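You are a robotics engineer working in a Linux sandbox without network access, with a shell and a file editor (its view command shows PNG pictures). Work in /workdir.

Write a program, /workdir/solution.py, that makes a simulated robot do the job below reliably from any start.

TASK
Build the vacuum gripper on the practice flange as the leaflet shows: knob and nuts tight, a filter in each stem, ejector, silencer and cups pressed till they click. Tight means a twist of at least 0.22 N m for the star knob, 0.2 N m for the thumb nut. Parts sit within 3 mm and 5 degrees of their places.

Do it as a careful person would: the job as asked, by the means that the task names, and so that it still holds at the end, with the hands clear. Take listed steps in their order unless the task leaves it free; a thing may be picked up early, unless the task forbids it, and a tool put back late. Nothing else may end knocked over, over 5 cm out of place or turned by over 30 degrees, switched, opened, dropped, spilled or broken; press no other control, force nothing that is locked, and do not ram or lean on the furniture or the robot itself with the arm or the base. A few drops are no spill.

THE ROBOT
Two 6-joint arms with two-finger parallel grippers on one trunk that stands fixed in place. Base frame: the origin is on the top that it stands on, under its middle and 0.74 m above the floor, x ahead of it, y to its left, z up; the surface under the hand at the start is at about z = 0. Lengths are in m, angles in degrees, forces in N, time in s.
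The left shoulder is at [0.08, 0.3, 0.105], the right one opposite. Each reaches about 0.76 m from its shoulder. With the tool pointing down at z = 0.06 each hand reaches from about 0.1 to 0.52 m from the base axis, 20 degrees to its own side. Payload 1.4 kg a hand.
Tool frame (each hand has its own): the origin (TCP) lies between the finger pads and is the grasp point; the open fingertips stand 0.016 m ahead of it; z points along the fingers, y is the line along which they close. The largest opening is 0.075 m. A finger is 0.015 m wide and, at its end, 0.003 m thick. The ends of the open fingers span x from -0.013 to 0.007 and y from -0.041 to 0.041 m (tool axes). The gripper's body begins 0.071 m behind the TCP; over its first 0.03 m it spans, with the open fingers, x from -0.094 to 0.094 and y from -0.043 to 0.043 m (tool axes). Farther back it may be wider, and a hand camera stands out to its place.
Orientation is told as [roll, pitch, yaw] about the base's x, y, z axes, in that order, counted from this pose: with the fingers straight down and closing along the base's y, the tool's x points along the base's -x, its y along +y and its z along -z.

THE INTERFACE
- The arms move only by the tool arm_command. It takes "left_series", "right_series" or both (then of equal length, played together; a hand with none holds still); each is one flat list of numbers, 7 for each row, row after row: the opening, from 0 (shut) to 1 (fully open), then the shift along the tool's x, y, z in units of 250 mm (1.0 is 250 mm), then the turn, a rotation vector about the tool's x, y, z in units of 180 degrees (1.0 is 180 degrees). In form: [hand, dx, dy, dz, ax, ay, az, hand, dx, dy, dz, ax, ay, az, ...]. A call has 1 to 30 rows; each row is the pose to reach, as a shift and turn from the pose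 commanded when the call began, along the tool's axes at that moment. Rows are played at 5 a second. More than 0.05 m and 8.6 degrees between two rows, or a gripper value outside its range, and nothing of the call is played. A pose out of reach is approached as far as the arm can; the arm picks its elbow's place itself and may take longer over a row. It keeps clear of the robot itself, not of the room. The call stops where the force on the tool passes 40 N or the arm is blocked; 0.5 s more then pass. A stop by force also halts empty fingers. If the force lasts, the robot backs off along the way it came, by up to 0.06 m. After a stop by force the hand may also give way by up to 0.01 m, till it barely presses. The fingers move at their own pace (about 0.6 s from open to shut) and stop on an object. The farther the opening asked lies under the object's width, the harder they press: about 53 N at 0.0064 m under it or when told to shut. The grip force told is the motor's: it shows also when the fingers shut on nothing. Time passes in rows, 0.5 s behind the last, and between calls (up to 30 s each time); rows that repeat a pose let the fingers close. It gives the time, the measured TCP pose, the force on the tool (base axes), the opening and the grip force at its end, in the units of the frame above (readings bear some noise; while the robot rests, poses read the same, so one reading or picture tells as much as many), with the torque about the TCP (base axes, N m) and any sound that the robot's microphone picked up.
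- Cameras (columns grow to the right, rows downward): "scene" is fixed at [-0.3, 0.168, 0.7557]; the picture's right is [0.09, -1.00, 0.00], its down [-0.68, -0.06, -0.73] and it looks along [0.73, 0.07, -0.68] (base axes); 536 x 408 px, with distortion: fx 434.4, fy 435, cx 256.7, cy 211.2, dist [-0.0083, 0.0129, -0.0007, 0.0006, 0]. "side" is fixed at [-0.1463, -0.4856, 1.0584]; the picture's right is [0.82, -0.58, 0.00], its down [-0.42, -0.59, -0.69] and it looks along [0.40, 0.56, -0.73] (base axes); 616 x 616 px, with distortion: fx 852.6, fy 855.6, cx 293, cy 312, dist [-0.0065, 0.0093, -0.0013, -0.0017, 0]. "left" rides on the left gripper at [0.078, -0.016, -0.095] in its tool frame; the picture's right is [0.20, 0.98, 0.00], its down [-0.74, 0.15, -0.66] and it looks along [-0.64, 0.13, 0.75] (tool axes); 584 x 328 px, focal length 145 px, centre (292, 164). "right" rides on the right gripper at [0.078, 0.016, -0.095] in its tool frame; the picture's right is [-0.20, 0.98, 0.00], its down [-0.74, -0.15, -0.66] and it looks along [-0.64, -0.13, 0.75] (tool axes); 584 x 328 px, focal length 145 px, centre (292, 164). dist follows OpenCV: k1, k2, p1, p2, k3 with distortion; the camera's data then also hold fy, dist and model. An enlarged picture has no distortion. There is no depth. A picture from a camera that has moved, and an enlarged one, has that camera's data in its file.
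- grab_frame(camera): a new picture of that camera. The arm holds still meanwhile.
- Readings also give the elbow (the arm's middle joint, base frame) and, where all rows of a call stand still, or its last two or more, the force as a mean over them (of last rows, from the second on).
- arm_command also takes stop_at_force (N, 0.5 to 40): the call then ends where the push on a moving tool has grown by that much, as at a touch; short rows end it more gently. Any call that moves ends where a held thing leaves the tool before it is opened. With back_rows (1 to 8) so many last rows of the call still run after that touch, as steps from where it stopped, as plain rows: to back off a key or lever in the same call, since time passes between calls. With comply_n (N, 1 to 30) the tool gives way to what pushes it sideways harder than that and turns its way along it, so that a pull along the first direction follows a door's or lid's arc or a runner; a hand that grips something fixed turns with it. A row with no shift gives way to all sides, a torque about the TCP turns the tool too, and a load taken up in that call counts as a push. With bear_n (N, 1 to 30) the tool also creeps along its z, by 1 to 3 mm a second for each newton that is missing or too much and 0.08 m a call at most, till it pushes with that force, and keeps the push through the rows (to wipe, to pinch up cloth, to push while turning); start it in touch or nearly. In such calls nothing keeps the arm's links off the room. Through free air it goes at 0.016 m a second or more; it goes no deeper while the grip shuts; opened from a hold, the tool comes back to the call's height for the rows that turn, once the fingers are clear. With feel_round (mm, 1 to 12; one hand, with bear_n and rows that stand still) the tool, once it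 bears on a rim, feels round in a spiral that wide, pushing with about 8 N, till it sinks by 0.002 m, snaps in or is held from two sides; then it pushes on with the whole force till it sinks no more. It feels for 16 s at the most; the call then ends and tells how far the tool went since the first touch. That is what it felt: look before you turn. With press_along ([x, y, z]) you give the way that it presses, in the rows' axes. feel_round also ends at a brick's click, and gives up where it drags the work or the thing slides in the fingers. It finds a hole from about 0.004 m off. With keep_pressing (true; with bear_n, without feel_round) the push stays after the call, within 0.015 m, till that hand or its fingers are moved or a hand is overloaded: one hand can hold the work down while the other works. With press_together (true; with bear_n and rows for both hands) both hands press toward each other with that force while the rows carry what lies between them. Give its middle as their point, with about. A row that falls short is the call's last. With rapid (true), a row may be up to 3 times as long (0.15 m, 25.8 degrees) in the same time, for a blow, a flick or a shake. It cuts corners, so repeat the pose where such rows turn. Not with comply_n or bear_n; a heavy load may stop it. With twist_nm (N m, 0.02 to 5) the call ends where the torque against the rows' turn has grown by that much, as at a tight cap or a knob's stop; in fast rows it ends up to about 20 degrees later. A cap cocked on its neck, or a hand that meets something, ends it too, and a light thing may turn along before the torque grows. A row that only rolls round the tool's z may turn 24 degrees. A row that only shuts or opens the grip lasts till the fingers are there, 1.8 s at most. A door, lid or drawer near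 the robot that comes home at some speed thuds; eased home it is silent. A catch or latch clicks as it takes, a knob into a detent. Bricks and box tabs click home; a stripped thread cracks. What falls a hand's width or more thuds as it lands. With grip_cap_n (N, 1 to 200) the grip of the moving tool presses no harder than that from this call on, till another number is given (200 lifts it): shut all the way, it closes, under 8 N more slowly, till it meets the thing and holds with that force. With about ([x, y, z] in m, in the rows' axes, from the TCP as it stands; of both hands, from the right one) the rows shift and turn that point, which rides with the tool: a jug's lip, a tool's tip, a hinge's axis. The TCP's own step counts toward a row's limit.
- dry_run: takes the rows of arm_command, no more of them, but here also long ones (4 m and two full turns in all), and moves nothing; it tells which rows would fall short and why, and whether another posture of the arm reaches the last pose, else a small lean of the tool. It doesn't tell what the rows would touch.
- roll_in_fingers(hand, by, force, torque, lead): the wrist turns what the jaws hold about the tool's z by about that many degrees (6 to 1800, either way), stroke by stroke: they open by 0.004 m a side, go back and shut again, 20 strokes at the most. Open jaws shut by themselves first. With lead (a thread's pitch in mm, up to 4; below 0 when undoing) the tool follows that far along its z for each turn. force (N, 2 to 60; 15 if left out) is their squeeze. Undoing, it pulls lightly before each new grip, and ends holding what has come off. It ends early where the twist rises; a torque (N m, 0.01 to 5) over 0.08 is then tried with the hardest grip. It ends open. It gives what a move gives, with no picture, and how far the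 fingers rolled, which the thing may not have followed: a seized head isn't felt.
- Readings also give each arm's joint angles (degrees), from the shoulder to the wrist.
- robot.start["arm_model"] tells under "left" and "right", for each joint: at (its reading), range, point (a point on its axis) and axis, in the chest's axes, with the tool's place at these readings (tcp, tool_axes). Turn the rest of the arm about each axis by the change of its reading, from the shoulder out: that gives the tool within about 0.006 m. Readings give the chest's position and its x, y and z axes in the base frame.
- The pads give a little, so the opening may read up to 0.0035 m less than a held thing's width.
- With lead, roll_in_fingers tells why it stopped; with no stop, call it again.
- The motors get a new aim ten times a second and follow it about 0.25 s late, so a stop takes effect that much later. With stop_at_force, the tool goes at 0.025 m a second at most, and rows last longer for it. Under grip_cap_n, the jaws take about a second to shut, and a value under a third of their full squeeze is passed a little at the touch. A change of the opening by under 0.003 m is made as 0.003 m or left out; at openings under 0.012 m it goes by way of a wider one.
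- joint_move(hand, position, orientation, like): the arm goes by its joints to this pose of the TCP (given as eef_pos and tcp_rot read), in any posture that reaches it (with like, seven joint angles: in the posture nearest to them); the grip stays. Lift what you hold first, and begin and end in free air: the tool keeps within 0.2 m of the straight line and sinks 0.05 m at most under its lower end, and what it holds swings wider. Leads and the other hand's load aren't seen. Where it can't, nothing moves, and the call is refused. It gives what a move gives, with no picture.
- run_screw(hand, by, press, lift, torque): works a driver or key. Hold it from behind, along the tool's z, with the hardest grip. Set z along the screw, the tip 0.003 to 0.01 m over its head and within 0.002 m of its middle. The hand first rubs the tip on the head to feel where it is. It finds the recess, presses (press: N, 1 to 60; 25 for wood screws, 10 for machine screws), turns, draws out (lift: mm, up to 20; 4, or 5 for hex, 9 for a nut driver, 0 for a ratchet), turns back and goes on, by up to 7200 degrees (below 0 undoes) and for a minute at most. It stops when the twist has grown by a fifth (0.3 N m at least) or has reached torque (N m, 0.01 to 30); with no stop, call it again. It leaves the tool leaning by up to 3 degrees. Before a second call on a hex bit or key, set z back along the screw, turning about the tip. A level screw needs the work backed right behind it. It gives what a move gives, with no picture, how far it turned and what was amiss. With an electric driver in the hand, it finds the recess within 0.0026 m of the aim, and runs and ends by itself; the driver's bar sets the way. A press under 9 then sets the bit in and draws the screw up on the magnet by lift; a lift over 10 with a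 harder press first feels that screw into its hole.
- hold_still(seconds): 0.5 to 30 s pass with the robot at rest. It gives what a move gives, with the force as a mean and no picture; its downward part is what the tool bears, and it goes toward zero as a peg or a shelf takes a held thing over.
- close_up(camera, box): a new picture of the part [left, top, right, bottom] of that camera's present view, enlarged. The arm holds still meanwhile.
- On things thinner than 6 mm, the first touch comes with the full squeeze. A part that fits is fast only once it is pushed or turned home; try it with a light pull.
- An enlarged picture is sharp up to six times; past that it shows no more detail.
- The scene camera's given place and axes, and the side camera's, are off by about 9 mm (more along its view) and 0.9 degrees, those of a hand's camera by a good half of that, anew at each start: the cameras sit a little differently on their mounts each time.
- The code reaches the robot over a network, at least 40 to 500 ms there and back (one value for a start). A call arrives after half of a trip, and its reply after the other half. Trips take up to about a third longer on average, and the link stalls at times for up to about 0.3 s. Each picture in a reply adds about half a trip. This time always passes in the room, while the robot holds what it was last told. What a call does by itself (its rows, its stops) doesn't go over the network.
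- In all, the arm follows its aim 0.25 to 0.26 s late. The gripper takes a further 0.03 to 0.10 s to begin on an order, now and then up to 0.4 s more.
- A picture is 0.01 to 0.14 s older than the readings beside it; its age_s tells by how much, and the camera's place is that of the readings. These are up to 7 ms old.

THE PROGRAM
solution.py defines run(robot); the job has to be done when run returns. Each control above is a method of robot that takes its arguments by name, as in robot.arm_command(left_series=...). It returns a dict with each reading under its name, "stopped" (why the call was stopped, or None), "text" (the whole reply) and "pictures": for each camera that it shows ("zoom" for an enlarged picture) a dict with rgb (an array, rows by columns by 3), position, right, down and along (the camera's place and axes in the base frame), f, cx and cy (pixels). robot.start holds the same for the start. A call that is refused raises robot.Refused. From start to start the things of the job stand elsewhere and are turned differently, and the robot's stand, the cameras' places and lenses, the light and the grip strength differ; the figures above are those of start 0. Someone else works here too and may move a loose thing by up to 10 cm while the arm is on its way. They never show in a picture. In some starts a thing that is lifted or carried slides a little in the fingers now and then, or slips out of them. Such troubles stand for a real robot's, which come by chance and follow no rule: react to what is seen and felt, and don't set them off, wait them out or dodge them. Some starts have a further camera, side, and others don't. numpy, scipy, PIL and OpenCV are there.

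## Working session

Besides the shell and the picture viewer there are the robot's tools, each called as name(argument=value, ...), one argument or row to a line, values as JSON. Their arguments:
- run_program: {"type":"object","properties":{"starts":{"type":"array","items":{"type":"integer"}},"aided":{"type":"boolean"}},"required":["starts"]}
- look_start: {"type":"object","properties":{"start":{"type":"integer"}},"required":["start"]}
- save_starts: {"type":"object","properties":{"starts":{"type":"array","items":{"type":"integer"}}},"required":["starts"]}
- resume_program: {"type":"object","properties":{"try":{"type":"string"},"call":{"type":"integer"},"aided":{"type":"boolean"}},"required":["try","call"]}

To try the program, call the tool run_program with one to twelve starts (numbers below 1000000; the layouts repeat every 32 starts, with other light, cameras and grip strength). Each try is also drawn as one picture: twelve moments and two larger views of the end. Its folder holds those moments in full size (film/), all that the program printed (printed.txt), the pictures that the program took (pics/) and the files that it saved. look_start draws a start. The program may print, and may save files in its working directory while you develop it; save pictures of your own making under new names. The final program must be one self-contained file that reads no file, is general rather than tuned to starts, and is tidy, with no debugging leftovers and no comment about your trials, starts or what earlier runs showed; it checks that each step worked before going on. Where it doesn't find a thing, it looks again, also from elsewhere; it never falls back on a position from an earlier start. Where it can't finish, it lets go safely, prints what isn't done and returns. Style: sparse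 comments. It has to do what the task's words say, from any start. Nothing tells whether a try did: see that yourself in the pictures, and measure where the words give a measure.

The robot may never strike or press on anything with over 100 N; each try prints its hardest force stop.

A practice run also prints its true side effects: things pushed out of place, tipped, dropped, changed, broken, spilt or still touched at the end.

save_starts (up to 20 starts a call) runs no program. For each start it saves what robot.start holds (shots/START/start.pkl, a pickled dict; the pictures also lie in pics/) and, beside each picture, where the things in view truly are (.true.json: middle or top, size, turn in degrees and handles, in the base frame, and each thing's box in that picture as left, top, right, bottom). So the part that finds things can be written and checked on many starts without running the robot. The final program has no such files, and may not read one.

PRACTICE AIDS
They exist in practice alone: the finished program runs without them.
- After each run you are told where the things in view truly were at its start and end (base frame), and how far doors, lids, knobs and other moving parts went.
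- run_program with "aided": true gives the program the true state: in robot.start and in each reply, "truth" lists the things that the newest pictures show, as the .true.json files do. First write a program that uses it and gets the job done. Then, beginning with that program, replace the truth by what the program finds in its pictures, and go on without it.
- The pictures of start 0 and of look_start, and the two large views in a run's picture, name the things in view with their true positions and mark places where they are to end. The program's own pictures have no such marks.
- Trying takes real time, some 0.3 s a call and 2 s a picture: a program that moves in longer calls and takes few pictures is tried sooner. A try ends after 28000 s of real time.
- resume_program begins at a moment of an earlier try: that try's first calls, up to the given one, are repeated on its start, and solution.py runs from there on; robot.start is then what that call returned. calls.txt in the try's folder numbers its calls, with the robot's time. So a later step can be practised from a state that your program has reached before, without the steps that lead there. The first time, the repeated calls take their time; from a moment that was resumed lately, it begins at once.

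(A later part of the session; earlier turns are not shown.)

```bash
cd /workdir; cat src/vision.py src/world.py
```

```text
# ---------------------------------------------------------------- fitting shapes to pictures

# Weights on red, green and blue under which a thing reads higher than what lies around it; the colours come first,
# and the last two may read higher or lower.
CUES = {'blue': (-1, 0, 1), 'green': (-0.5, 1, -0.5), 'yellow': (0.5, 0.5, -1), 'wood': (1.2, 0, -1.2), 'red': (1, -1, 0),
        'dark': (-0.33, -0.33, -0.33), 'hole': (-0.4, -0.4, -0.6), 'light': (0.33, 0.33, 0.33), 'white': (0.2, 0.2, 0.8),
        'any': (0.33, 0.33, 0.33)}
CUE_NAMES = list(CUES)
DARK, WHITE, ANY = (CUE_NAMES.index(name) for name in ('dark', 'white', 'any'))


class Body:
    """A shape at a pose."""

    def __init__(self, kind, T):
        self.kind, self.T, self.shape = kind, T, SHAPES[kind]

    def pieces(self):
        return [apply(self.T, s.outline[0]) for s in self.shape.solids]

    def middle(self):
        return apply(self.T, (self.shape.bottom + self.shape.top) / 2 * UP)

    def floor(self):
        return np.vstack(self.pieces())[:, 2].min()


def table_white(rgb):
    px = rgb.reshape(-1, 3)[::7].astype(float)
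    level = px.mean(1)
    px = px[(np.ptp(px, axis=1) < 0.25 * level) & (level > 0.55 * np.percentile(level, 90))]
    return np.median(px, axis=0)


class View:
    def __init__(self, picture, white=None):
        self.rgb = picture['rgb']
        self.h, self.w = self.rgb.shape[:2]
        self.f = np.array([picture['f'], picture.get('fy') or picture['f']], float)
        self.c = np.array([picture['cx'], picture['cy']], float) - 0.5
        dist = picture.get('dist')
        if dist is not None and np.any(dist):
            K = np.array([[self.f[0], 0, self.c[0]], [0, self.f[1], self.c[1]], [0, 0, 1]])
            self.rgb = cv2.undistort(self.rgb, K, np.array(dist, float))
        u, _, v = np.linalg.svd(np.array([picture['right'], picture['down'], picture['along']], float).T)
        self.T = pose(picture['position'], u @ v)
        self.white = table_white(self.rgb) if white is None else white
        self.image = (self.rgb / self.white).astype(np.float32)
        self.blocked = np.zeros((self.h, self.w), bool)
        self.slopes = {}

    def pixels(self, C):
        return C[..., :2] / np.maximum(C[..., 2:], 1e-3) * self.f + self.c

    def project(self, P):
        return self.pixels(apply(inv(self.T), P))

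    def rays(self, uv):
        d = (np.asarray(uv, float) - self.c) / self.f
        return np.concatenate([d, np.ones_like(d[..., :1])], -1) @ self.T[:3, :3].T

    def on_level(self, uv, z):
        d = self.rays(uv)
        return self.T[:3, 3] + d * ((z - self.T[2, 3]) / np.minimum(d[..., 2:], -1e-3))

    def free(self, uv, margin=2):
        u, v = uv[..., 0], uv[..., 1]
        ok = (u > margin) & (v > margin) & (u < self.w - 1 - margin) & (v < self.h - 1 - margin)
        return ok & ~self.blocked[np.clip(v, 0, self.h - 1).astype(int), np.clip(u, 0, self.w - 1).astype(int)]

    def outlines(self, groups):
        """A mask of the convex outlines of groups of points."""
        mask, back = np.zeros((self.h, self.w), np.uint8), inv(self.T)
        for points in groups:
            C = apply(back, points)
            C = C[C[:, 2] > 0.02]
            if len(C) > 2:
                cv2.fillConvexPoly(mask, cv2.convexHull(np.clip(self.pixels(C), -3e4, 3e4).round().astype(np.int32)), 1)
        return mask > 0

    def slope(self, cue, blur):
        """Gradient of a cue, scaled so that a sharp step reads as its height."""
        if (cue, blur) not in self.slopes:
            g = cv2.GaussianBlur(self.image @ np.float32(CUES[CUE_NAMES[cue]]), (0, 0), blur)
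            k = 2.5 * math.hypot(blur, 1.0) / 8
            self.slopes[cue, blur] = np.dstack([cv2.Sobel(g, -1, 1, 0), cv2.Sobel(g, -1, 0, 1)]) * k
        return self.slopes[cue, blur]

    def falls(self, uv, normal, cues, blur):
        """How much each sample's cue falls along its normal; uv is samples by trials by 2."""
        out = np.zeros(uv.shape[:2], np.float32)
        for cue in np.unique(cues):
            pick = cues == cue
            g = cv2.remap(self.slope(cue, blur), uv[pick].astype(np.float32), None, cv2.INTER_LINEAR)
            n = normal[pick][:, None, :].astype(np.float32)
            along = -(g[..., 0] * n[..., 0] + g[..., 1] * n[..., 1])
            across = np.abs(g[..., 0] * n[..., 1] - g[..., 1] * n[..., 0])
            out[pick] = np.maximum((np.abs(along) if cue >= WHITE else along) - 0.7 * across, 0)
        return out


def first_hits(things, eye, dirs):
    """For rays eye + t * dirs: t of the first solid met, and a number for its thing and cue."""
    depth, owner = np.full(len(dirs), np.inf), np.full(len(dirs), -1)
    steps = np.linspace(0.002, 0.998, 24)
    for k, thing in enumerate(things):
        back = inv(thing.T)
        e, D = apply(back, eye), dirs @ back[:3, :3].T
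        dd = (D * D).sum(1)
        for solid in thing.shape.solids:
            mid = D @ (solid.centre - e) / dd
            half = solid.size ** 2 - ((e + D * mid[:, None] - solid.centre) ** 2).sum(1)
            near = np.flatnonzero((half > 0) & (mid > 0))
            if not len(near):
                continue
            d, half, mid = D[near], np.sqrt(half[near] / dd[near]), mid[near]
            dz = np.where(np.abs(d[:, 2]) < 1e-6, 1e-6, d[:, 2])
            ta, tb = (solid.z0 - e[2]) / dz, (solid.z1 - e[2]) / dz
            lo, hi = np.maximum(np.minimum(ta, tb), mid - half), np.minimum(np.maximum(ta, tb), mid + half)
            t = lo[:, None] + (hi - lo)[:, None] * steps
            t = np.where(solid.inside(e + d[:, None] * t[..., None]) & (hi > lo)[:, None], t, np.inf).min(1)
            nearer = t < depth[near]
            depth[near[nearer]] = t[nearer]
            owner[near[nearer]] = 16 * k + (CUE_NAMES.index(solid.cue) if solid.cue else 15)
    return depth, owner


def visible_edges(view, thing, scene, most=500):
    """The thing's edges that the view shows: points in its own frame, outward normals in the picture, cues."""
    things = [thing] + [t for t in scene if t is not thing]
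    eye, to_camera = view.T[:3, 3], inv(view.T) @ thing.T
    own_eye = apply(inv(thing.T), eye)
    parts = [(s.cue, *s.edges(own_eye), None) for s in thing.shape.solids if s.cue] + thing.shape.marks
    P, T = joined([p[1:3] for p in parts])
    cues = np.concatenate([np.full(len(p[1]), CUE_NAMES.index(p[0])) for p in parts])
    out = np.concatenate([np.zeros_like(p[1]) if p[3] is None else p[3] for p in parts])
    C = apply(to_camera, P)
    uv = view.pixels(C)
    keep = (C[:, 2] > 0.02) & view.free(uv)
    P, T, cues, out, C, uv = (a[keep] for a in (P, T, cues, out, C, uv))
    if not len(P):
        return P, uv, cues
    along = view.pixels(apply(to_camera, P + 1e-4 * T)) - uv
    normal = along[:, ::-1] * [1, -1] / (np.linalg.norm(along, axis=1, keepdims=True) + 1e-9)
    side = normal * (0.45 * MM * view.f[0] / C[:, 2:])
    depth, owner = first_hits(things, eye, view.rays(np.concatenate([uv - side, uv + side])))
    depth, owner = depth.reshape(2, -1), owner.reshape(2, -1)
    is_mark = out.any(1)
    mine = owner == cues
    grain = 5 * MM * C[:, 2] / np.linalg.norm(C, axis=1)
    behind = np.where(mine[0], depth[1], depth[0]) > C[:, 2] - 0.3 * grain
    front = np.where(mine[0], depth[0], depth[1]) > C[:, 2] - 2 * grain
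    beyond = np.where(mine[0], owner[1], owner[0])
    beyond = np.where(beyond < 0, 15, beyond % 16)
    outline = (mine[0] != mine[1]) & behind & front & ((beyond != cues) | (cues == ANY))
    keep = np.where(is_mark, (depth.min(0) > C[:, 2] - 0.5 * grain) & ((own_eye[2] > P[:, 2]) == (P[:, 2] > 0)), outline)
    outward = ((view.pixels(apply(to_camera, P + 1e-4 * out)) - uv) * normal).sum(1) > 0
    borrow = ~is_mark & np.isin(cues, (DARK, WHITE)) & (beyond < DARK)
    normal = normal * np.where(np.where(is_mark, outward, mine[0]) != borrow, 1, -1)[:, None]
    cues = np.where(borrow, beyond, cues)
    keep = np.flatnonzero(keep)
    if len(keep) > most:
        keep = keep[np.linspace(0, len(keep) - 1, most).astype(int)]
    return P[keep], normal[keep], cues[keep]


def pixel_motion(view, P):
    """Pixels of world points and their change with the points' places."""
    C = apply(inv(view.T), P)
    A = np.zeros((len(P), 2, 3))
    A[:, 0, 0], A[:, 1, 1] = view.f[0] / C[:, 2], view.f[1] / C[:, 2]
    A[:, :, 2] = -view.f * C[:, :2] / C[:, 2:] ** 2
    return view.pixels(C), A @ view.T[:3, :3].T


def twist_motion(A, arms):
    return np.concatenate([A, np.cross(arms[:, None, :], A)], 2)


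def strength(fall):
    fall = np.maximum(fall - 0.02, 0)
    return fall / (fall + 0.08)


def search(view, uv, normal, cues, J, trials=1500):
    """The change x (unit normal prior) whose pixel shifts J x put the most samples on edges."""
    rng = np.random.default_rng(0)
    if len(uv) > 260:
        pick = np.linspace(0, len(uv) - 1, 260).astype(int)
        uv, normal, cues, J = uv[pick], normal[pick], cues[pick], J[pick]
    _, gain, axes = np.linalg.svd(J.reshape(-1, J.shape[2]) / math.sqrt(len(J)), full_matrices=False)
    X = rng.normal(size=(trials, len(gain))) * np.where(np.arange(len(gain)) < 2, 1.3, 0.8) @ axes
    X[0] = 0
    blur = min([b for b in (1, 1.5, 2, 3, 4, 6) if b > gain[0] / 8] + [8])
    while True:
        moved = uv[:, None] + np.moveaxis(J @ X.T, 2, 1)
        score = strength(view.falls(moved, normal, cues, blur)).mean(0) - 0.004 * (X * X).sum(1)
        best = X[np.argsort(-score)[:12]]
        if blur == 1 and len(X) < trials:
            return best[0]
        scatter = np.minimum(1.0 * blur / np.maximum(gain, 1e-6), 0.5)
        X = np.repeat(best, 40, 0) + (rng.normal(size=(480, len(gain))) * scatter) @ axes
        X[::40] = best
        blur = max([b for b in (1.5, 2, 3, 4, 6) if b < 0.7 * blur] + [1])


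def settle(view, uv, normal, cues, J, x, pulls):
    """Robust least squares from the change x on: the new x, its covariance, and which samples lie on edges."""
    offsets = np.arange(-5, 5.01, 0.5)
    fall = view.falls(uv[:, None] + normal[:, None] * offsets[:, None], normal, cues, 1)
    a, b, c = fall[:, :-2], fall[:, 1:-1], fall[:, 2:]
    peak = np.where((b >= a) & (b > c) & (b > 0.35 * fall.max(1, keepdims=True)), strength(b), 0)
    where = offsets[1:-1] + 0.25 * (a - c) / np.minimum(a - 2 * b + c, -1e-6)
    N = (normal[:, :, None] * J).sum(1)
    share = min(1.0, 60 / len(uv))
    step = np.zeros(len(x))
    rows = np.arange(len(uv))
    for width in (2.5, 2.0, 1.5, 1.2, 1.0, 1.0):
        like = peak / (1 + ((where - (N @ step)[:, None]) / width) ** 2) ** 2
        k = like.argmax(1)
        weight, target = like[rows, k] * pulls, np.where(like[rows, k] > 0, where[rows, k], 0)
        H = N.T @ (N * (weight * share / 0.5 ** 2)[:, None]) + np.eye(len(x))
        step = np.linalg.solve(H, N.T @ (weight * share / 0.5 ** 2 * target) - x)
    found = (peak[rows, k] > 0.25) & (np.abs(target - N @ step) < 1.5)
    return x + step, np.linalg.inv(H), found


class Fit:
    """Moves bodies by spread @ x (six rows each: shift and turn; x is unit normal) till their edges meet the picture's.
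    A body's support is the share of its visible edges that were found; bodies with little support don't pull."""

    def __init__(self, view, bodies, spread, others=(), wide=True):
        self.view, self.bodies, scene = view, bodies, list(bodies) + list(others)
        self.spreads = spread.reshape(len(bodies), 6, -1)
        self.starts = [b.T for b in bodies]
        self.x, self.cov = np.zeros(spread.shape[1]), np.eye(spread.shape[1])
        self.support, self.count = np.zeros(len(bodies)), np.zeros(len(bodies), int)
        pulls = np.ones(len(bodies))
        for turn in range(3):
            if turn < 2:
                self.edges = [visible_edges(view, b, scene) for b in bodies]
            uv, normal, cues, J, whose = self.samples()
            if len(uv) < 8:
                return
            if turn == 0 and wide:
                self.place(search(view, uv, normal, cues, J))
                continue
            x, self.cov, self.found = settle(view, uv, normal, cues, J, self.x, pulls[whose])
            self.place(x)
            self.count = np.bincount(whose, minlength=len(bodies))
            self.support = np.bincount(whose, self.found, len(bodies)) / np.maximum(self.count, 1)
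            pulls = self.support > 0.25

    def sound(self):
        pulls = self.support > 0.25
        found = self.support[pulls] @ self.count[pulls]
        return found >= max(20, 0.55 * self.count[pulls].sum(), 0.25 * self.count.sum())

    def place(self, x):
        self.x = x
        for body, start, spread in zip(self.bodies, self.starts, self.spreads):
            body.T = nudged(start, spread @ x)

    def samples(self):
        out = []
        for k, (body, spread, (P, normal, cues)) in enumerate(zip(self.bodies, self.spreads, self.edges)):
            P = apply(body.T, P)
            uv, A = pixel_motion(self.view, P)
            out.append((uv, normal, cues, twist_motion(A, P - body.T[:3, 3]) @ spread, np.full(len(P), k)))
        return joined(out)


def spread(xy=0.0, z=0.0, tilt=0.0, yaw=0.0):
    """Spread of a pose, from mm and degrees."""
    return np.diag([xy * MM, xy * MM, z * MM, *np.radians([tilt, tilt, yaw])])


# ---------------------------------------------------------------- one Kalman filter over arms, cameras and things

class Node:
    """A pose, local to a parent's; its six error terms are a shift and a turn in the parent's axes."""
    size = 6

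    def __init__(self, local, parent=None):
        self.local, self.parent = local, parent

    @property
    def T(self):
        return self.local if self.parent is None else self.parent.T @ self.local

    @property
    def p(self):
        return self.T[:3, 3]

    def motion(self, n, at):
        """Shift (of the point at) and turn of this node for each term of the state."""
        J = np.zeros((6, n)) if self.parent is None else self.parent.motion(n, at)
        R = np.eye(3) if self.parent is None else self.parent.T[:3, :3]
        J[:, self.terms] = np.hstack([np.vstack([R, 0 * R]), turns(R.T, at - self.p)])
        return J

    def correct(self, x):
        self.local = nudged(self.local, x)


def turns(axes, arms):
    return np.hstack([np.cross(axes, arms), axes]).T


class Thing(Node):
    def __init__(self, kind, local, parent=None):
        super().__init__(local, parent)
        self.kind, self.shape = kind, SHAPES[kind]

    def body(self):
        return Body(self.kind, self.T)


class Camera(Node):
    def __init__(self, name, picture, parent=None):
        self.name, self.lens = name, View(picture)
        self.mount = self.lens.T
        if parent:
            self.mount = pose(camera_place(name), parent.read[:3, :3].T @ self.lens.T[:3, :3])
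            self.offset = self.lens.T[:3, 3] - apply(parent.read, camera_place(name))
        super().__init__(self.mount, parent)

    def reading(self, view):
        """The tool's reading when a hand's picture was taken; the two differ by an offset in base axes."""
        T = view.T @ inv(self.mount)
        self.offset += 0.3 * np.clip(T[:3, 3] - self.parent.read[:3, 3] - self.offset, -0.0005, 0.0005)
        return pose(T[:3, 3] - self.offset, T[:3, :3])

    def box(self, points, most):
        """The part of the picture that holds the points, enlarged so many times at most."""
        lens = self.lens
        size = np.array([lens.w, lens.h])
        uv = np.clip(lens.pixels(apply(inv(self.T), points)), 0, size)
        extent = size * np.clip((np.ptp(uv, axis=0) / size).max(), 1 / most, 1)
        corner = np.clip((uv.min(0) + uv.max(0) - extent) / 2, 0, size - extent)
        return [int(round(v)) for v in (*corner, *(corner + extent))]


MID = np.radians([0, 45, 80, 45, 0, 0])
STRAIGHTEST = math.radians(22)
MASSES = np.array([[0, 0, 0, 0], [1, 0.8, 0.4, 0.7], [0, 1.4, 0.7, 1.2], [0, 0, 2.4, 4.2], [0, 0, 0, 10], [0, 0, 0, 0]])
WOBBLE = np.diag(spread(0.9, 0.8, 0.2, 0.2))


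class Tool(Node):
    """The true tool pose. Terms: a shift that the joints make up, the base's lean, the joints' offsets,
    gains and sags, and a wobble that fades as the arm moves."""
    size = 30
    prior = np.concatenate([np.diag(spread(3.5, 3.5, 0.8, 0.6)), np.radians([1.0, 1.0, 1.2, 2.5, 1.8, 2]), np.full(6, 0.004),
                            np.radians([0, 0.7, 0.7, 0.7, 0.5, 0]), WOBBLE])

    def __init__(self, hand, read, q):
        super().__init__(None)
        self.hand, self.values = hand, np.zeros(self.size)
        self.set_reading(read, q)

    def first_spread(self):
        """Whatever the joints' errors, the tool starts within millimetres of its reading."""
        S = np.diag(self.prior)
        S[:3, 3:24] -= self.own_motion(self.p)[:3, 3:24] * self.prior[3:24]
        return S

    def joint_terms(self, q):
        points, axes, T = chain(self.hand, q)
        J = turns(axes, T[:3, 3] - points)
        shift = np.linalg.solve(J.T @ J + 0.011 ** 2 * np.eye(6), J.T[:, :3])
        arms = MASSES @ np.vstack([points[2:5], apply(T, [-CRANK, 0, -0.1])]) - MASSES.sum(1)[:, None] * points
        sag = arms[:, 0] * axes[:, 1] - arms[:, 1] * axes[:, 0]
        return np.hstack([shift, np.zeros((6, 3)), np.eye(6), np.diag(q - MID), np.diag(sag)])

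    def true_joints(self, q):
        return q + self.joint_terms(q) @ self.values[:24]

    def model(self, q):
        T = forward(self.hand, self.true_joints(q))
        return nudged(nudged(T, np.r_[0, 0, 0, self.values[3:6]], foot(self.hand)), self.values[24:])

    def set_reading(self, read, q):
        self.read, self.q = read, q
        self.local = self.model(q) @ inv(forward(self.hand, q)) @ read

    def joints_for(self, T):
        """The joint readings at which the tool truly has this pose, or None."""
        goal = inverse(self.hand, nudged(nudged(T, -self.values[24:]), np.r_[0, 0, 0, -self.values[3:6]], foot(self.hand)))
        if goal is None or goal[2] < STRAIGHTEST:
            return None
        q = goal + max(0, 0.8 - goal[2]) * np.array([0, -0.5, 1, -0.5, 0, 0])
        for turn in range(24):
            miss = goal - self.true_joints(q)
            q = q + (miss if turn < 5 else miss / 2)
            if np.abs(miss).max() < 3e-4:
                return q
        return None

    def own_motion(self, at):
        points, axes, _ = chain(self.hand, self.true_joints(self.q))
        J = turns(axes, at - points) @ self.joint_terms(self.q)
        J[:, 3:6] = turns(np.eye(3), at - foot(self.hand))
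        return np.hstack([J, np.eye(6)[:, :3], turns(np.eye(3), at - self.p)])

    def motion(self, n, at):
        J = np.zeros((6, n))
        J[:, self.terms] = self.own_motion(at)
        return J

    def correct(self, x):
        self.values = self.values + x
        self.set_reading(self.read, self.q)


class Belief:
    def __init__(self):
        self.nodes, self.P = [], np.zeros((0, 0))

    def add(self, node, spread):
        n = len(self.P)
        node.terms = slice(n, n + node.size)
        self.nodes.append(node)
        self.P = np.pad(self.P, (0, node.size))
        self.loosen(node, spread)
        return node

    def loosen(self, node, spread):
        self.P[node.terms, node.terms] += spread @ spread.T

    def remove(self, node):
        keep = np.r_[:node.terms.start, node.terms.stop:len(self.P)]
        self.P, self.nodes = self.P[np.ix_(keep, keep)], [n for n in self.nodes if n is not node]
        for later in self.nodes:
            if later.terms.start > node.terms.start:
                later.terms = slice(later.terms.start - node.size, later.terms.stop - node.size)

    def sighted(self, node, camera, oblong):
        """A new node on the table was placed by a camera's picture, so it shares that camera's errors."""
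        J, sight = camera.motion(len(self.P), node.p), node.p - camera.p
        A = np.eye(len(self.P))
        A[node.terms] += np.vstack([J[:3] - np.outer(sight / sight[2], J[2]), 0 * J[:2], oblong * J[5]])
        self.P = A @ self.P @ A.T

    def attach(self, node, parent, local, spread):
        node.parent, node.local = parent, local
        self.P[node.terms], self.P[:, node.terms] = 0, 0
        self.loosen(node, spread)

    def moved(self, tool, read, q):
        way = np.abs(q - tool.q) @ [0.45, 0.45, 0.35, 0.2, 0.15, 0.08]
        keep = math.exp(-way / 0.25 - 0.03 * min(1.0, way / 0.002))
        wobble = slice(tool.terms.stop - 6, tool.terms.stop)
        self.P[wobble] *= keep
        self.P[:, wobble] *= keep
        self.P[wobble, wobble] += np.diag((1 - keep ** 2) * WOBBLE ** 2)
        tool.values[-6:] *= keep
        tool.set_reading(read, q)

    def relative(self, node, other):
        n = len(self.P)
        return node.motion(n, node.p) - other.motion(n, node.p)

    def doubt(self, node, other):
        """How far, at one sigma, a node's place may be off as seen from another."""
        J = self.relative(node, other)[:3]
        return math.sqrt(np.linalg.eigvalsh(J @ self.P @ J.T)[-1])

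    def fit(self, view, things, others, wide):
        """Fits things to a view within the present doubt; the result can then be accepted."""
        camera = view.camera
        view.T = camera.T
        J = np.vstack([self.relative(t, camera) for t in things])
        C = J @ self.P @ J.T
        for k, thing in enumerate(things):
            sight = np.r_[thing.p - camera.p, 0, 0, 0]
            floor = spread(0.08, 0.08, 0.1, 0.05)
            C[6 * k:6 * k + 6, 6 * k:6 * k + 6] += floor @ floor + np.outer(sight, sight) * 0.002 ** 2
        root = np.linalg.cholesky(C)
        fit = Fit(view, [t.body() for t in things], root, others, wide)
        fit.gain = np.linalg.solve(root, J @ self.P).T
        return fit

    def accept(self, fit):
        x = fit.gain @ fit.x
        self.P = self.P - fit.gain @ (np.eye(len(fit.x)) - fit.cov) @ fit.gain.T
        for node in self.nodes:
            node.correct(x[node.terms])
```

```bash
cd /workdir; cat src/room.py src/arm.py
```

```text
# ---------------------------------------------------------------- room for the arm

def balls(a, b, radius, n):
    return np.linspace([*a, radius], [*b, radius], n)


def placed(T, local):
    return np.column_stack([apply(T, local[:, :3]), local[:, 3]])


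def lowest(spheres):
    return (spheres[:, 2] - spheres[:, 3]).min()


def apart(a, b):
    return (np.linalg.norm(a[:, None, :3] - b[:, :3], axis=2) - a[:, 3:] - b[:, 3]).min()


def rims(spheres, eye, margin):
    """For each ball, points round its outline as seen from the eye."""
    sight = spheres[:, :3] - eye
    a = np.cross(sight, [0.1, 0.2, 1])
    b = np.cross(sight, a)
    turn = np.linspace(0, 2 * math.pi, 12, endpoint=False)[:, None, None]
    ring = np.cos(turn) * a / np.linalg.norm(a, axis=1)[:, None] + np.sin(turn) * b / np.linalg.norm(b, axis=1)[:, None]
    return np.moveaxis(spheres[:, :3] + ring * (spheres[:, 3:] + margin), 0, 1)


def finger_balls():
    z, x0, x1, y0, y1 = np.array(FINGER, float).T
    out = []
    for at in (11.5, 5, -2, -10, -18, -28, -38, -52):
        a, b, inner, outer = (np.interp(at, z, side) for side in (x0, x1, y0, y1))
        r = (outer - inner) / 2
        out.append(balls((a + r, inner + r, at), (b - r, inner + r, at), r, math.ceil((b - a) / (r + 5))))
    return np.vstack(out) * MM


FINGER_BALLS = finger_balls()
PALM_BALLS = np.vstack([balls((x, -32, -76), (x, 32, -76), 18, 4) for x in (-6, -31, -57, -82)]
                       + [balls((-44, 0, -105), (-44, 0, -150), 34, 3), [(-85, 0, -102, 22)]]) * MM
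MAST = np.vstack([balls((0, 0, 0.01), (0, 0, 0.06), 0.052, 3), balls((-0.01, 0, 0.11), (-0.16, 0, 0.54), 0.028, 16),
                  [(-0.15, 0, 0.6, 0.04), (-0.11, 0, 0.66, 0.11)]])
WRIST_MOTOR = np.array([-0.06, 0, 0.06])


def body_balls(hand):
    """The hand behind its fingers, and its camera, as balls (x, y, z, radius) in the tool frame."""
    camera = camera_place(hand)
    return np.vstack([PALM_BALLS, balls((-0.015, 0, -0.135), camera, 0.01, 7), [*camera, 0.019]])


def sole_balls(hand):
    """What meets the table first when the hand leans: the palm's corners, the fingers' heels and the camera."""
    corners = [(x, s * y, z, 0) for s in (-1, 1) for x, y, z in ((-94, 43, -71), (8, 43, -71), (-91, 23, -51))]
    return np.vstack([np.array(corners) * MM, [*camera_place(hand), 0.0145]])


def link_balls(hand, q):
    """Balls for the column and upper arm, and for the forearm and wrist."""
    base, shoulder, elbow, wrist, cross, _ = chain(hand, q)[0]
    crook = elbow + rz(q[0]) @ ry(q[1] + q[2]) @ [-0.06, 0, 0]
    motor = wrist + rz(q[0]) @ ry(q[1:4].sum()) @ WRIST_MOTOR
    return (np.vstack([balls(base * [1, 1, 0.3], base, 0.048, 3), balls(shoulder, elbow, 0.038, 7)]),
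            np.vstack([balls(elbow, crook, 0.052, 2), balls(crook, wrist, 0.036, 6), balls(wrist, cross, 0.044, 3), [[*motor, 0.05]]]))


SAFE_LOW = np.maximum(LOW, np.radians([-180, -180, 32, -180, -180, -180]))
LIFTS = np.radians([6, 12, 20, 30])
TUCKED = np.radians([[5, 85, 80, 0], [-22, 75, 85, 0]])


class Room:
    """What an arm has to keep clear of, as boxes with rounded edges. A strain is 0 with room to spare and 1 at a touch."""

    def __init__(self, arm, bodies):
        self.arm = arm
        solids = [(b.T, s) for b in list(bodies) + arm.cell.furniture() for s in b.shape.solids]
        spheres = np.vstack([MAST] + [a.balls() for a in arm.cell.arms if a is not arm])
        self.centres = np.vstack([[apply(T, s.centre) for T, s in solids], spheres[:, :3]])
        self.axes = np.array([T[:3, :3] for T, _ in solids] + [np.eye(3)] * len(spheres))
        self.sizes = np.array([[*(s.half - s.corner), (s.z1 - s.z0) / 2, s.corner, 0] for _, s in solids]
                              + [[0, 0, 0, 0, r + 0.012] for r in spheres[:, 3]])
        self.body, self.sole = body_balls(arm.hand), sole_balls(arm.hand)

    def gaps(self, spheres, among=slice(None)):
        """From each box (rows) to each ball (columns)."""
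        sizes = self.sizes[among]
        d = np.abs((spheres[:, :3] - self.centres[among, None]) @ self.axes[among]) - sizes[:, None, :3]
        x, y, z = d[..., 0], d[..., 1], d[..., 2]
        flat = np.hypot(np.maximum(x, 0), np.maximum(y, 0)) + np.minimum(np.maximum(x, y), 0) - sizes[:, 3:4]
        return np.hypot(np.maximum(flat, 0), np.maximum(z, 0)) + np.minimum(np.maximum(flat, z), 0) - sizes[:, 4:] - spheres[:, 3]

    def clearance(self, points):
        return self.gaps(np.column_stack([points, np.zeros(len(points))])).min(0)

    def crowding(self, q, T, width, margins, load=None):
        """The strain of the arm and what it carries, given the margins wanted for the fingers and for the rest."""
        finger = FINGER_BALLS + [0, width / 2, 0, 0]
        tips = np.vstack([finger, finger * [1, -1, 1, 1]] + ([] if load is None else [load]))
        hand = placed(T, np.vstack([tips, self.body]))
        margin = np.where(np.arange(len(hand)) < len(tips), *margins)
        upper, fore = link_balls(self.arm.hand, q)
        coarse = self.gaps(np.vstack([placed(T, np.array([[-0.02, 0, -0.05, 0.17]])), upper[5:], fore]))
        gaps = self.gaps(hand, coarse[:, 0] < 0).min(0, initial=1.0)
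        level = lowest(placed(T, self.sole) if load is None else hand) / margins[1]
        return 1 - min(1.0, (gaps / margin).min(), level, coarse[:, 1:].min() / 0.035, (apart(hand, upper) - 0.014) / 0.025)

    def strain(self, T, width, rises=(0.0,), limit=math.inf):
        """The strain of a working pose and of those above it, the joints' limits included."""
        worst = 0.0
        for rise in rises:
            U = raised(T, rise)
            q = self.arm.tool.joints_for(U)
            slack = -1.0 if q is None else min(3 * (q - SAFE_LOW)[2], (q - LOW).min() * 3, (HIGH - q).min() * 4) / 0.6
            if slack < 0:
                return math.inf
            worst = max(worst, 1 - slack, 0.25 - 0.57 * (q - SAFE_LOW)[2], self.crowding(q, U, width, (0.008, 0.018)))
            if worst > limit:
                break
        return worst

    def route(self, goal):
        """Joint vectors that lead to the goal with room to spare: straight, or by way of raised ones."""
        arm = self.arm
        load = np.zeros((0, 4))
        if arm.held:
            points = apply(arm.held.local, arm.held.shape.points[::1 + len(arm.held.shape.points) // 80])
            load = np.column_stack([points, np.zeros(len(points))])
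        width = arm.width if arm.held else max(arm.width, arm.grip * OPENING)
        outs, ins = ([q] + [q - [0, a, 0, 0, 0, 0] for a in LIFTS] + [np.r_[q[0], tuck, q[5]] for tuck in TUCKED] for q in (arm.aim, goal))
        stations, known = outs + ins, {}
        tips = [forward(arm.hand, q) for q in stations]

        def length(a, b):
            d = gap(tips[a], tips[b])
            return max(np.linalg.norm(d[:3]) / 0.04, np.linalg.norm(d[3:]) / 0.135)

        def strains(a, b):
            if (a, b) not in known:
                n = math.ceil(1.6 * length(a, b)) + 1
                path = np.linspace(stations[a], stations[b], n + 1)[1:n + (b != len(outs))]
                known[a, b] = [self.crowding(q, arm.tool.model(q), width, (0.03, 0.035), load) for q in path]
            return known[a, b]

        def legs(i, j):
            stops = list(dict.fromkeys([0, i, len(outs) + j, len(outs)]))
            return list(zip(stops, stops[1:]))

        best = (math.inf, None, None)
        ways = [legs(i, j) for i in range(len(outs)) for j in range(len(ins))]
        for rows, way in sorted((sum(length(*leg) + 1 for leg in way), way) for way in ways):
            if rows > best[0]:
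                break
            met = np.array([0.0] + [s for leg in way for s in strains(*leg)])
            best = min(best, (rows + 40 * (met ** 4).sum() + 300 * (met > 0.9).sum(), met.max(), way))
        note('route', best[2], 'cost %.0f worst %.2f' % best[:2])
        if best[1] > max(1, self.crowding(arm.aim, arm.tool.model(arm.aim), width, (0.03, 0.035), load)):
            raise Trouble('there is no free way')
        return [stations[b] for _, b in best[2] for _ in range(2)]


# ---------------------------------------------------------------- the arms and the cameras

OPENING = 0.075
SHAKE = np.radians([0.8, 0.8, -1.0, 1.0, 0.5, 0.5])
FRICTION = np.radians([0.2, 0.35, 0.35, 0.35, 0.2, 0.2])
STIFFNESS = np.array([80, 80, 80, 10, 10, 10.0])
PRESSES = (19, 21.5, 24, 26.5, 29, 31)
FADE = [1.1, -1.0, 0.9, -0.8, 0.7, -0.6, 0.5, -0.35, 0.2, 0, 0]
LEAFLET = pose([0, 0, 0.139], rx(math.radians(60)))
WALL = pose([0, 0.51, 0])


def shares(hand, a, b, pace):
    """Shares of the way between two joint vectors that keep each row within the robot's limits."""
    n = 8 if np.abs(a - b).max() > 0.1 else 1
    probes = [forward(hand, a + (b - a) * k / n) for k in range(n + 1)]
    steps = np.array([gap(A, B) for A, B in zip(probes, probes[1:])])
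    rows = max(np.linalg.norm(steps[:, :3], axis=1).max() / 0.04, np.linalg.norm(steps[:, 3:], axis=1).max() / 0.135)
    n = max(1, math.ceil(n * rows / pace))
    return np.arange(1, n + 1) / n


class Arm:
    def __init__(self, cell, hand):
        self.cell, self.hand, self.grip, self.held = cell, hand, 1.0, None
        belief, start = cell.belief, cell.robot.start
        self.tool = Tool(hand, *self.reading(start))
        belief.add(self.tool, self.tool.first_spread())
        self.camera = belief.add(Camera(hand, start['pictures'][hand], self.tool), spread(3.5, 3.5, 0.5, 0.5))
        self.fingers = [belief.add(Thing(kind, np.eye(4), self.tool), spread(0.1)) for kind in ('finger+', 'finger-')]
        self.take(start)
        self.bias = np.zeros(6)
        self.resume()

    def reading(self, reply):
        h = self.hand
        read, told = pose(reply[h + '_eef_pos'], rpy_to_R(reply[h + '_tcp_rot'])), joints_of(h, reply[h + '_joint angles'])
        q = inverse(h, read)
        return read, q if q is not None and np.abs(q - told).max() < 0.01 else told

    def take(self, reply):
        h = self.hand
        self.cell.belief.moved(self.tool, *self.reading(reply))
        self.width = reply[h + '_gripper_width']
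        self.force, self.torque = np.array(reply[h + '_wrist_force']), np.array(reply[h + '_wrist_torque'])
        for finger, sign in zip(self.fingers, (1, -1)):
            finger.local[1, 3] = sign * self.width / 2

    def resume(self):
        """The robot has taken its measured pose for the commanded one."""
        self.command, self.aim = self.tool.read, self.tool.q - self.bias

    @property
    def T(self):
        return self.tool.T

    def bearing(self, p):
        return math.atan2(p[1] - foot(self.hand)[1], p[0] - foot(self.hand)[0])

    def away(self, p):
        return math.hypot(*(p - foot(self.hand))[:2])

    def balls(self):
        return np.vstack([*link_balls(self.hand, self.tool.q), placed(self.T, body_balls(self.hand))])

    def twist(self, p):
        """Torque on the tool about the upright through a point."""
        return float((self.torque + np.cross(self.tool.p - p, self.force))[2])

    def joints(self, T):
        q = self.tool.joints_for(T)
        if q is None or (q < LOW).any() or (q > HIGH).any():
            raise Trouble('a pose lies out of reach')
        return q

    def play(self, path, width=None, **options):
        """Commands a row for each joint vector, more where they lie far apart. True if a twist ended it."""
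        if width is not None:
            self.grip = min(1.0, width / OPENING)
        rows, pace = [], 2 if options.get('rapid') else 1
        for a, b in zip([self.aim, *path], path):
            rows += [a + (b - a) * s for s in shares(self.hand, a + self.bias, b + self.bias, pace)]
        for k in range(0, len(rows), 30):
            series = []
            for q in rows[k:k + 30]:
                D = inv(self.command) @ forward(self.hand, q + self.bias)
                series += [self.grip, *(D[:3, 3] / 0.25), *(rotvec(D[:3, :3]) / math.pi)]
            reply = self.cell.call('arm_command', **{self.hand + '_series': [round(float(v), 6) for v in series]}, **options)
            self.command, self.aim = forward(self.hand, q + self.bias), q
            stopped = reply['stopped'] or reply.get(self.hand + ' hand out of reach, approached as far as the arm can')
            if stopped:
                if 'measured one' not in stopped:
                    self.take_stand(reply)
                self.resume()
                if 'twist_nm' in options and 'torque' in stopped:
                    return True
                raise Trouble(f'the arm stopped ({stopped})')
        if self.held and self.width < 0.6 * PARTS[self.held.kind].width:
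            raise Trouble(f'the {self.held.kind} left the fingers')
        return False

    def take_stand(self, reply):
        """Makes the measured pose the commanded one, after a call that left the two apart."""
        h = self.hand
        with contextlib.suppress(Trouble):
            self.cell.call('joint_move', hand=h, position=reply[h + '_eef_pos'], orientation=reply[h + '_tcp_rot'], like=reply[h + '_joint angles'])

    def straight(self, T, step):
        start = self.tool.model(self.aim)
        d = gap(start, T)
        n = max(1, math.ceil(max(np.linalg.norm(d[:3]) / step, np.linalg.norm(d[3:]) / 0.1)))
        return [self.joints(between(start, T, k / n)) for k in range(1, n + 1)]

    def line(self, T, step=0.012):
        """A straight move, each joint led by as much as its friction holds it back."""
        path = self.straight(T, step)
        lead = FRICTION * np.tanh((path[-1] - self.tool.q) / FRICTION)
        self.play([q + lead for q in path + path[-1:]])

    def off(self, T):
        return np.linalg.norm(gap(self.T, T)[:3] * [1, 1, 0.4])

    def settle(self, T, within, tries=2):
        """Goes to a near pose with a fading shake, which leaves the joints in the middle of their friction."""
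        for _ in range(tries):
            if self.off(T) < within:
                return
            *path, q = self.straight(T, 0.012)
            self.play(path + [q + a * SHAKE for a in FADE])
            miss = 0.7 * np.clip(q - self.tool.q, -0.03, 0.03)
            self.bias, self.aim = self.bias + miss, self.aim - miss

    def set_width(self, width, **options):
        self.play([self.aim], width, **options)

    def rise(self, height):
        """Goes up, drawing back as far as its reach demands."""
        back = rz(self.bearing(self.tool.p))[:, 0]
        for drawn in np.arange(0, 0.1, 0.005):
            T = nudged(raised(self.T, height), np.r_[-drawn * back, 0, 0, 0])
            q = self.tool.joints_for(T)
            if q is not None and (q < HIGH).all() and (q > LOW).all():
                return self.line(T)
        self.play([self.aim - [0, height / 0.35, 0, 0, 0, 0]])

    def give(self, q, at):
        """How far the joints' springs yield for each newton that pushes up at a point."""
        points, axes, _ = chain(self.hand, q)
        return -turns(axes, at - points)[2] / STIFFNESS

    def can_press(self, T, at):
        """Whether the command for the hardest push from a pose stays near it, and clear of the arm itself."""
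        q = self.tool.joints_for(T)
        if q is None:
            return False
        far = q + PRESSES[-1] * self.give(q, at)
        clear = apart(placed(forward(self.hand, far), body_balls(self.hand)), link_balls(self.hand, far)[0]) > 0.022
        return clear and abs(far - q)[3:5].max() < 0.35 and (far > LOW).all() and (far < HIGH).all()

    def press(self, at):
        """Pushes down at a point with growing force, through the joints' springs, till a click."""
        rest, before = self.tool.q - self.bias, 0
        give = self.give(rest, at)
        for force in PRESSES:
            self.play([rest + f * give for f in (*np.arange(before + 4, force, 4), force, force)])
            before = force
            note('press', force, self.force, self.width, self.cell.heard)
            if self.cell.clicked():
                break
        self.play([rest + f * give for f in (0.6 * before, 0.3 * before, 0)])


class Cell:
    """The robot, and what it believes about itself and the things around it."""

    def __init__(self, robot):
        self.robot, self.belief, self.things, self.heard = robot, Belief(), [], []
        self.leaflets = [pose([x, 0.26, 0]) for x in (-0.06, 0.09)]
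        pictures = robot.start['pictures']
        self.arms = [Arm(self, hand) for hand in SIDE]
        self.fixed = [self.belief.add(Camera(name, pictures[name]), spread(6, 6, 0.6, 0.6)) for name in ('side', 'scene') if name in pictures]

    def call(self, name, **arguments):
        try:
            reply = getattr(self.robot, name)(**arguments)
        except self.robot.Refused as refusal:
            raise Trouble(f'{name} was refused ({refusal})') from None
        if 'left_eef_pos' in reply:
            for arm in self.arms:
                arm.take(reply)
        if reply.get('heard'):
            self.heard.append(str(reply['heard']))
        return reply

    def clicked(self):
        return any('snap' in sound or 'click' in sound for sound in self.heard)

    def add(self, kind, local, parent, doubt):
        self.things.append(self.belief.add(Thing(kind, local, parent), doubt))
        return self.things[-1]

    def forget(self, thing):
        for rider in [t for t in self.things if t.parent is thing]:
            self.forget(rider)
        self.things.remove(thing)
        self.belief.remove(thing)

    def all(self, kind):
        return [t for t in self.things if t.kind == kind]

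    def furniture(self):
        """The arms' plinths, the wall behind the flange, and the leaflet wherever it may stand."""
        bodies = [Body('plinth', pose(foot(hand) * [1, 1, 0])) for hand in SIDE]
        for flange in self.all('flange'):
            bodies += [Body('wall', flange.T @ WALL)] + [Body('leaflet', flange.T @ T @ LEAFLET) for T in self.leaflets]
        return bodies

    def hands(self, but=()):
        return [b for arm in self.arms for b in [f.body() for f in arm.fingers if f not in but] + [Body('palm', arm.T)]]

    def view(self, camera, picture):
        view = View(picture, camera.lens.white)
        if camera.parent:
            self.belief.moved(camera.parent, camera.reading(view), camera.parent.q)
        view.camera, view.T = camera, camera.T
        spheres = [MAST] + [link_balls(a.hand, a.tool.q)[0] if a.camera is camera else a.balls() for a in self.arms]
        view.blocked = view.outlines(rims(np.vstack(spheres), camera.p, 0.008))
        return view

    def snap(self, camera, at=None, radius=0.05):
        if at is None:
            return self.view(camera, self.call('grab_frame', camera=camera.name)['pictures'][camera.name])
        box = camera.box(at + radius * np.vstack([np.eye(3), -np.eye(3)]), 6)
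        return self.view(camera, self.call('close_up', camera=camera.name, box=box)['pictures']['zoom'])

    def in_view(self, view, scale=0.0):
        """The things in the picture that show with at least so many pixels to the millimetre."""
        def shows(thing):
            C = apply(inv(view.T) @ thing.T, thing.shape.points)
            return ((C[:, 2] > 0.03) & view.free(view.pixels(C)) & (view.f[0] * MM > scale * np.linalg.norm(C, axis=1))).any()
        return [t for t in self.things if shows(t)]

    def fit(self, view, things, wide=True):
        others = [t.body() for t in self.in_view(view) if t not in things]
        return self.belief.fit(view, things, others + self.hands(things), wide)

    def match(self, view, suspect=None, play=None, things=None):
        """Takes in what the view shows, and gives the support of each thing that should show; none has any in an unsound fit.
        A suspect thing may have shifted by the given play."""
        things = things or self.in_view(view, 0.3)
        if not things:
            return {}
        fit = self.fit(view, things)
        k = things.index(suspect) if suspect in things else None
        if k is not None and fit.count[k] >= 12 and fit.support[k] < 0.8:
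            before = self.belief.P.copy()
            self.belief.loosen(suspect, play)
            other = self.fit(view, things)
            note('   loosened', suspect.kind, '%.2f -> %.2f' % (fit.support[k], other.support[k]))
            if other.sound() and other.support[k] > max(0.55, fit.support[k] + 0.15):
                fit = other
            else:
                self.belief.P = before
        draw(fit, things)
        if fit.sound():
            self.belief.accept(fit)
            view.T = view.camera.T
        return {t: s * fit.sound() for t, s, n in zip(things, fit.support, fit.count) if n >= 12}

    def look(self, camera, at=None, radius=0.05, **options):
        return self.match(self.snap(camera, at, radius), **options)
```

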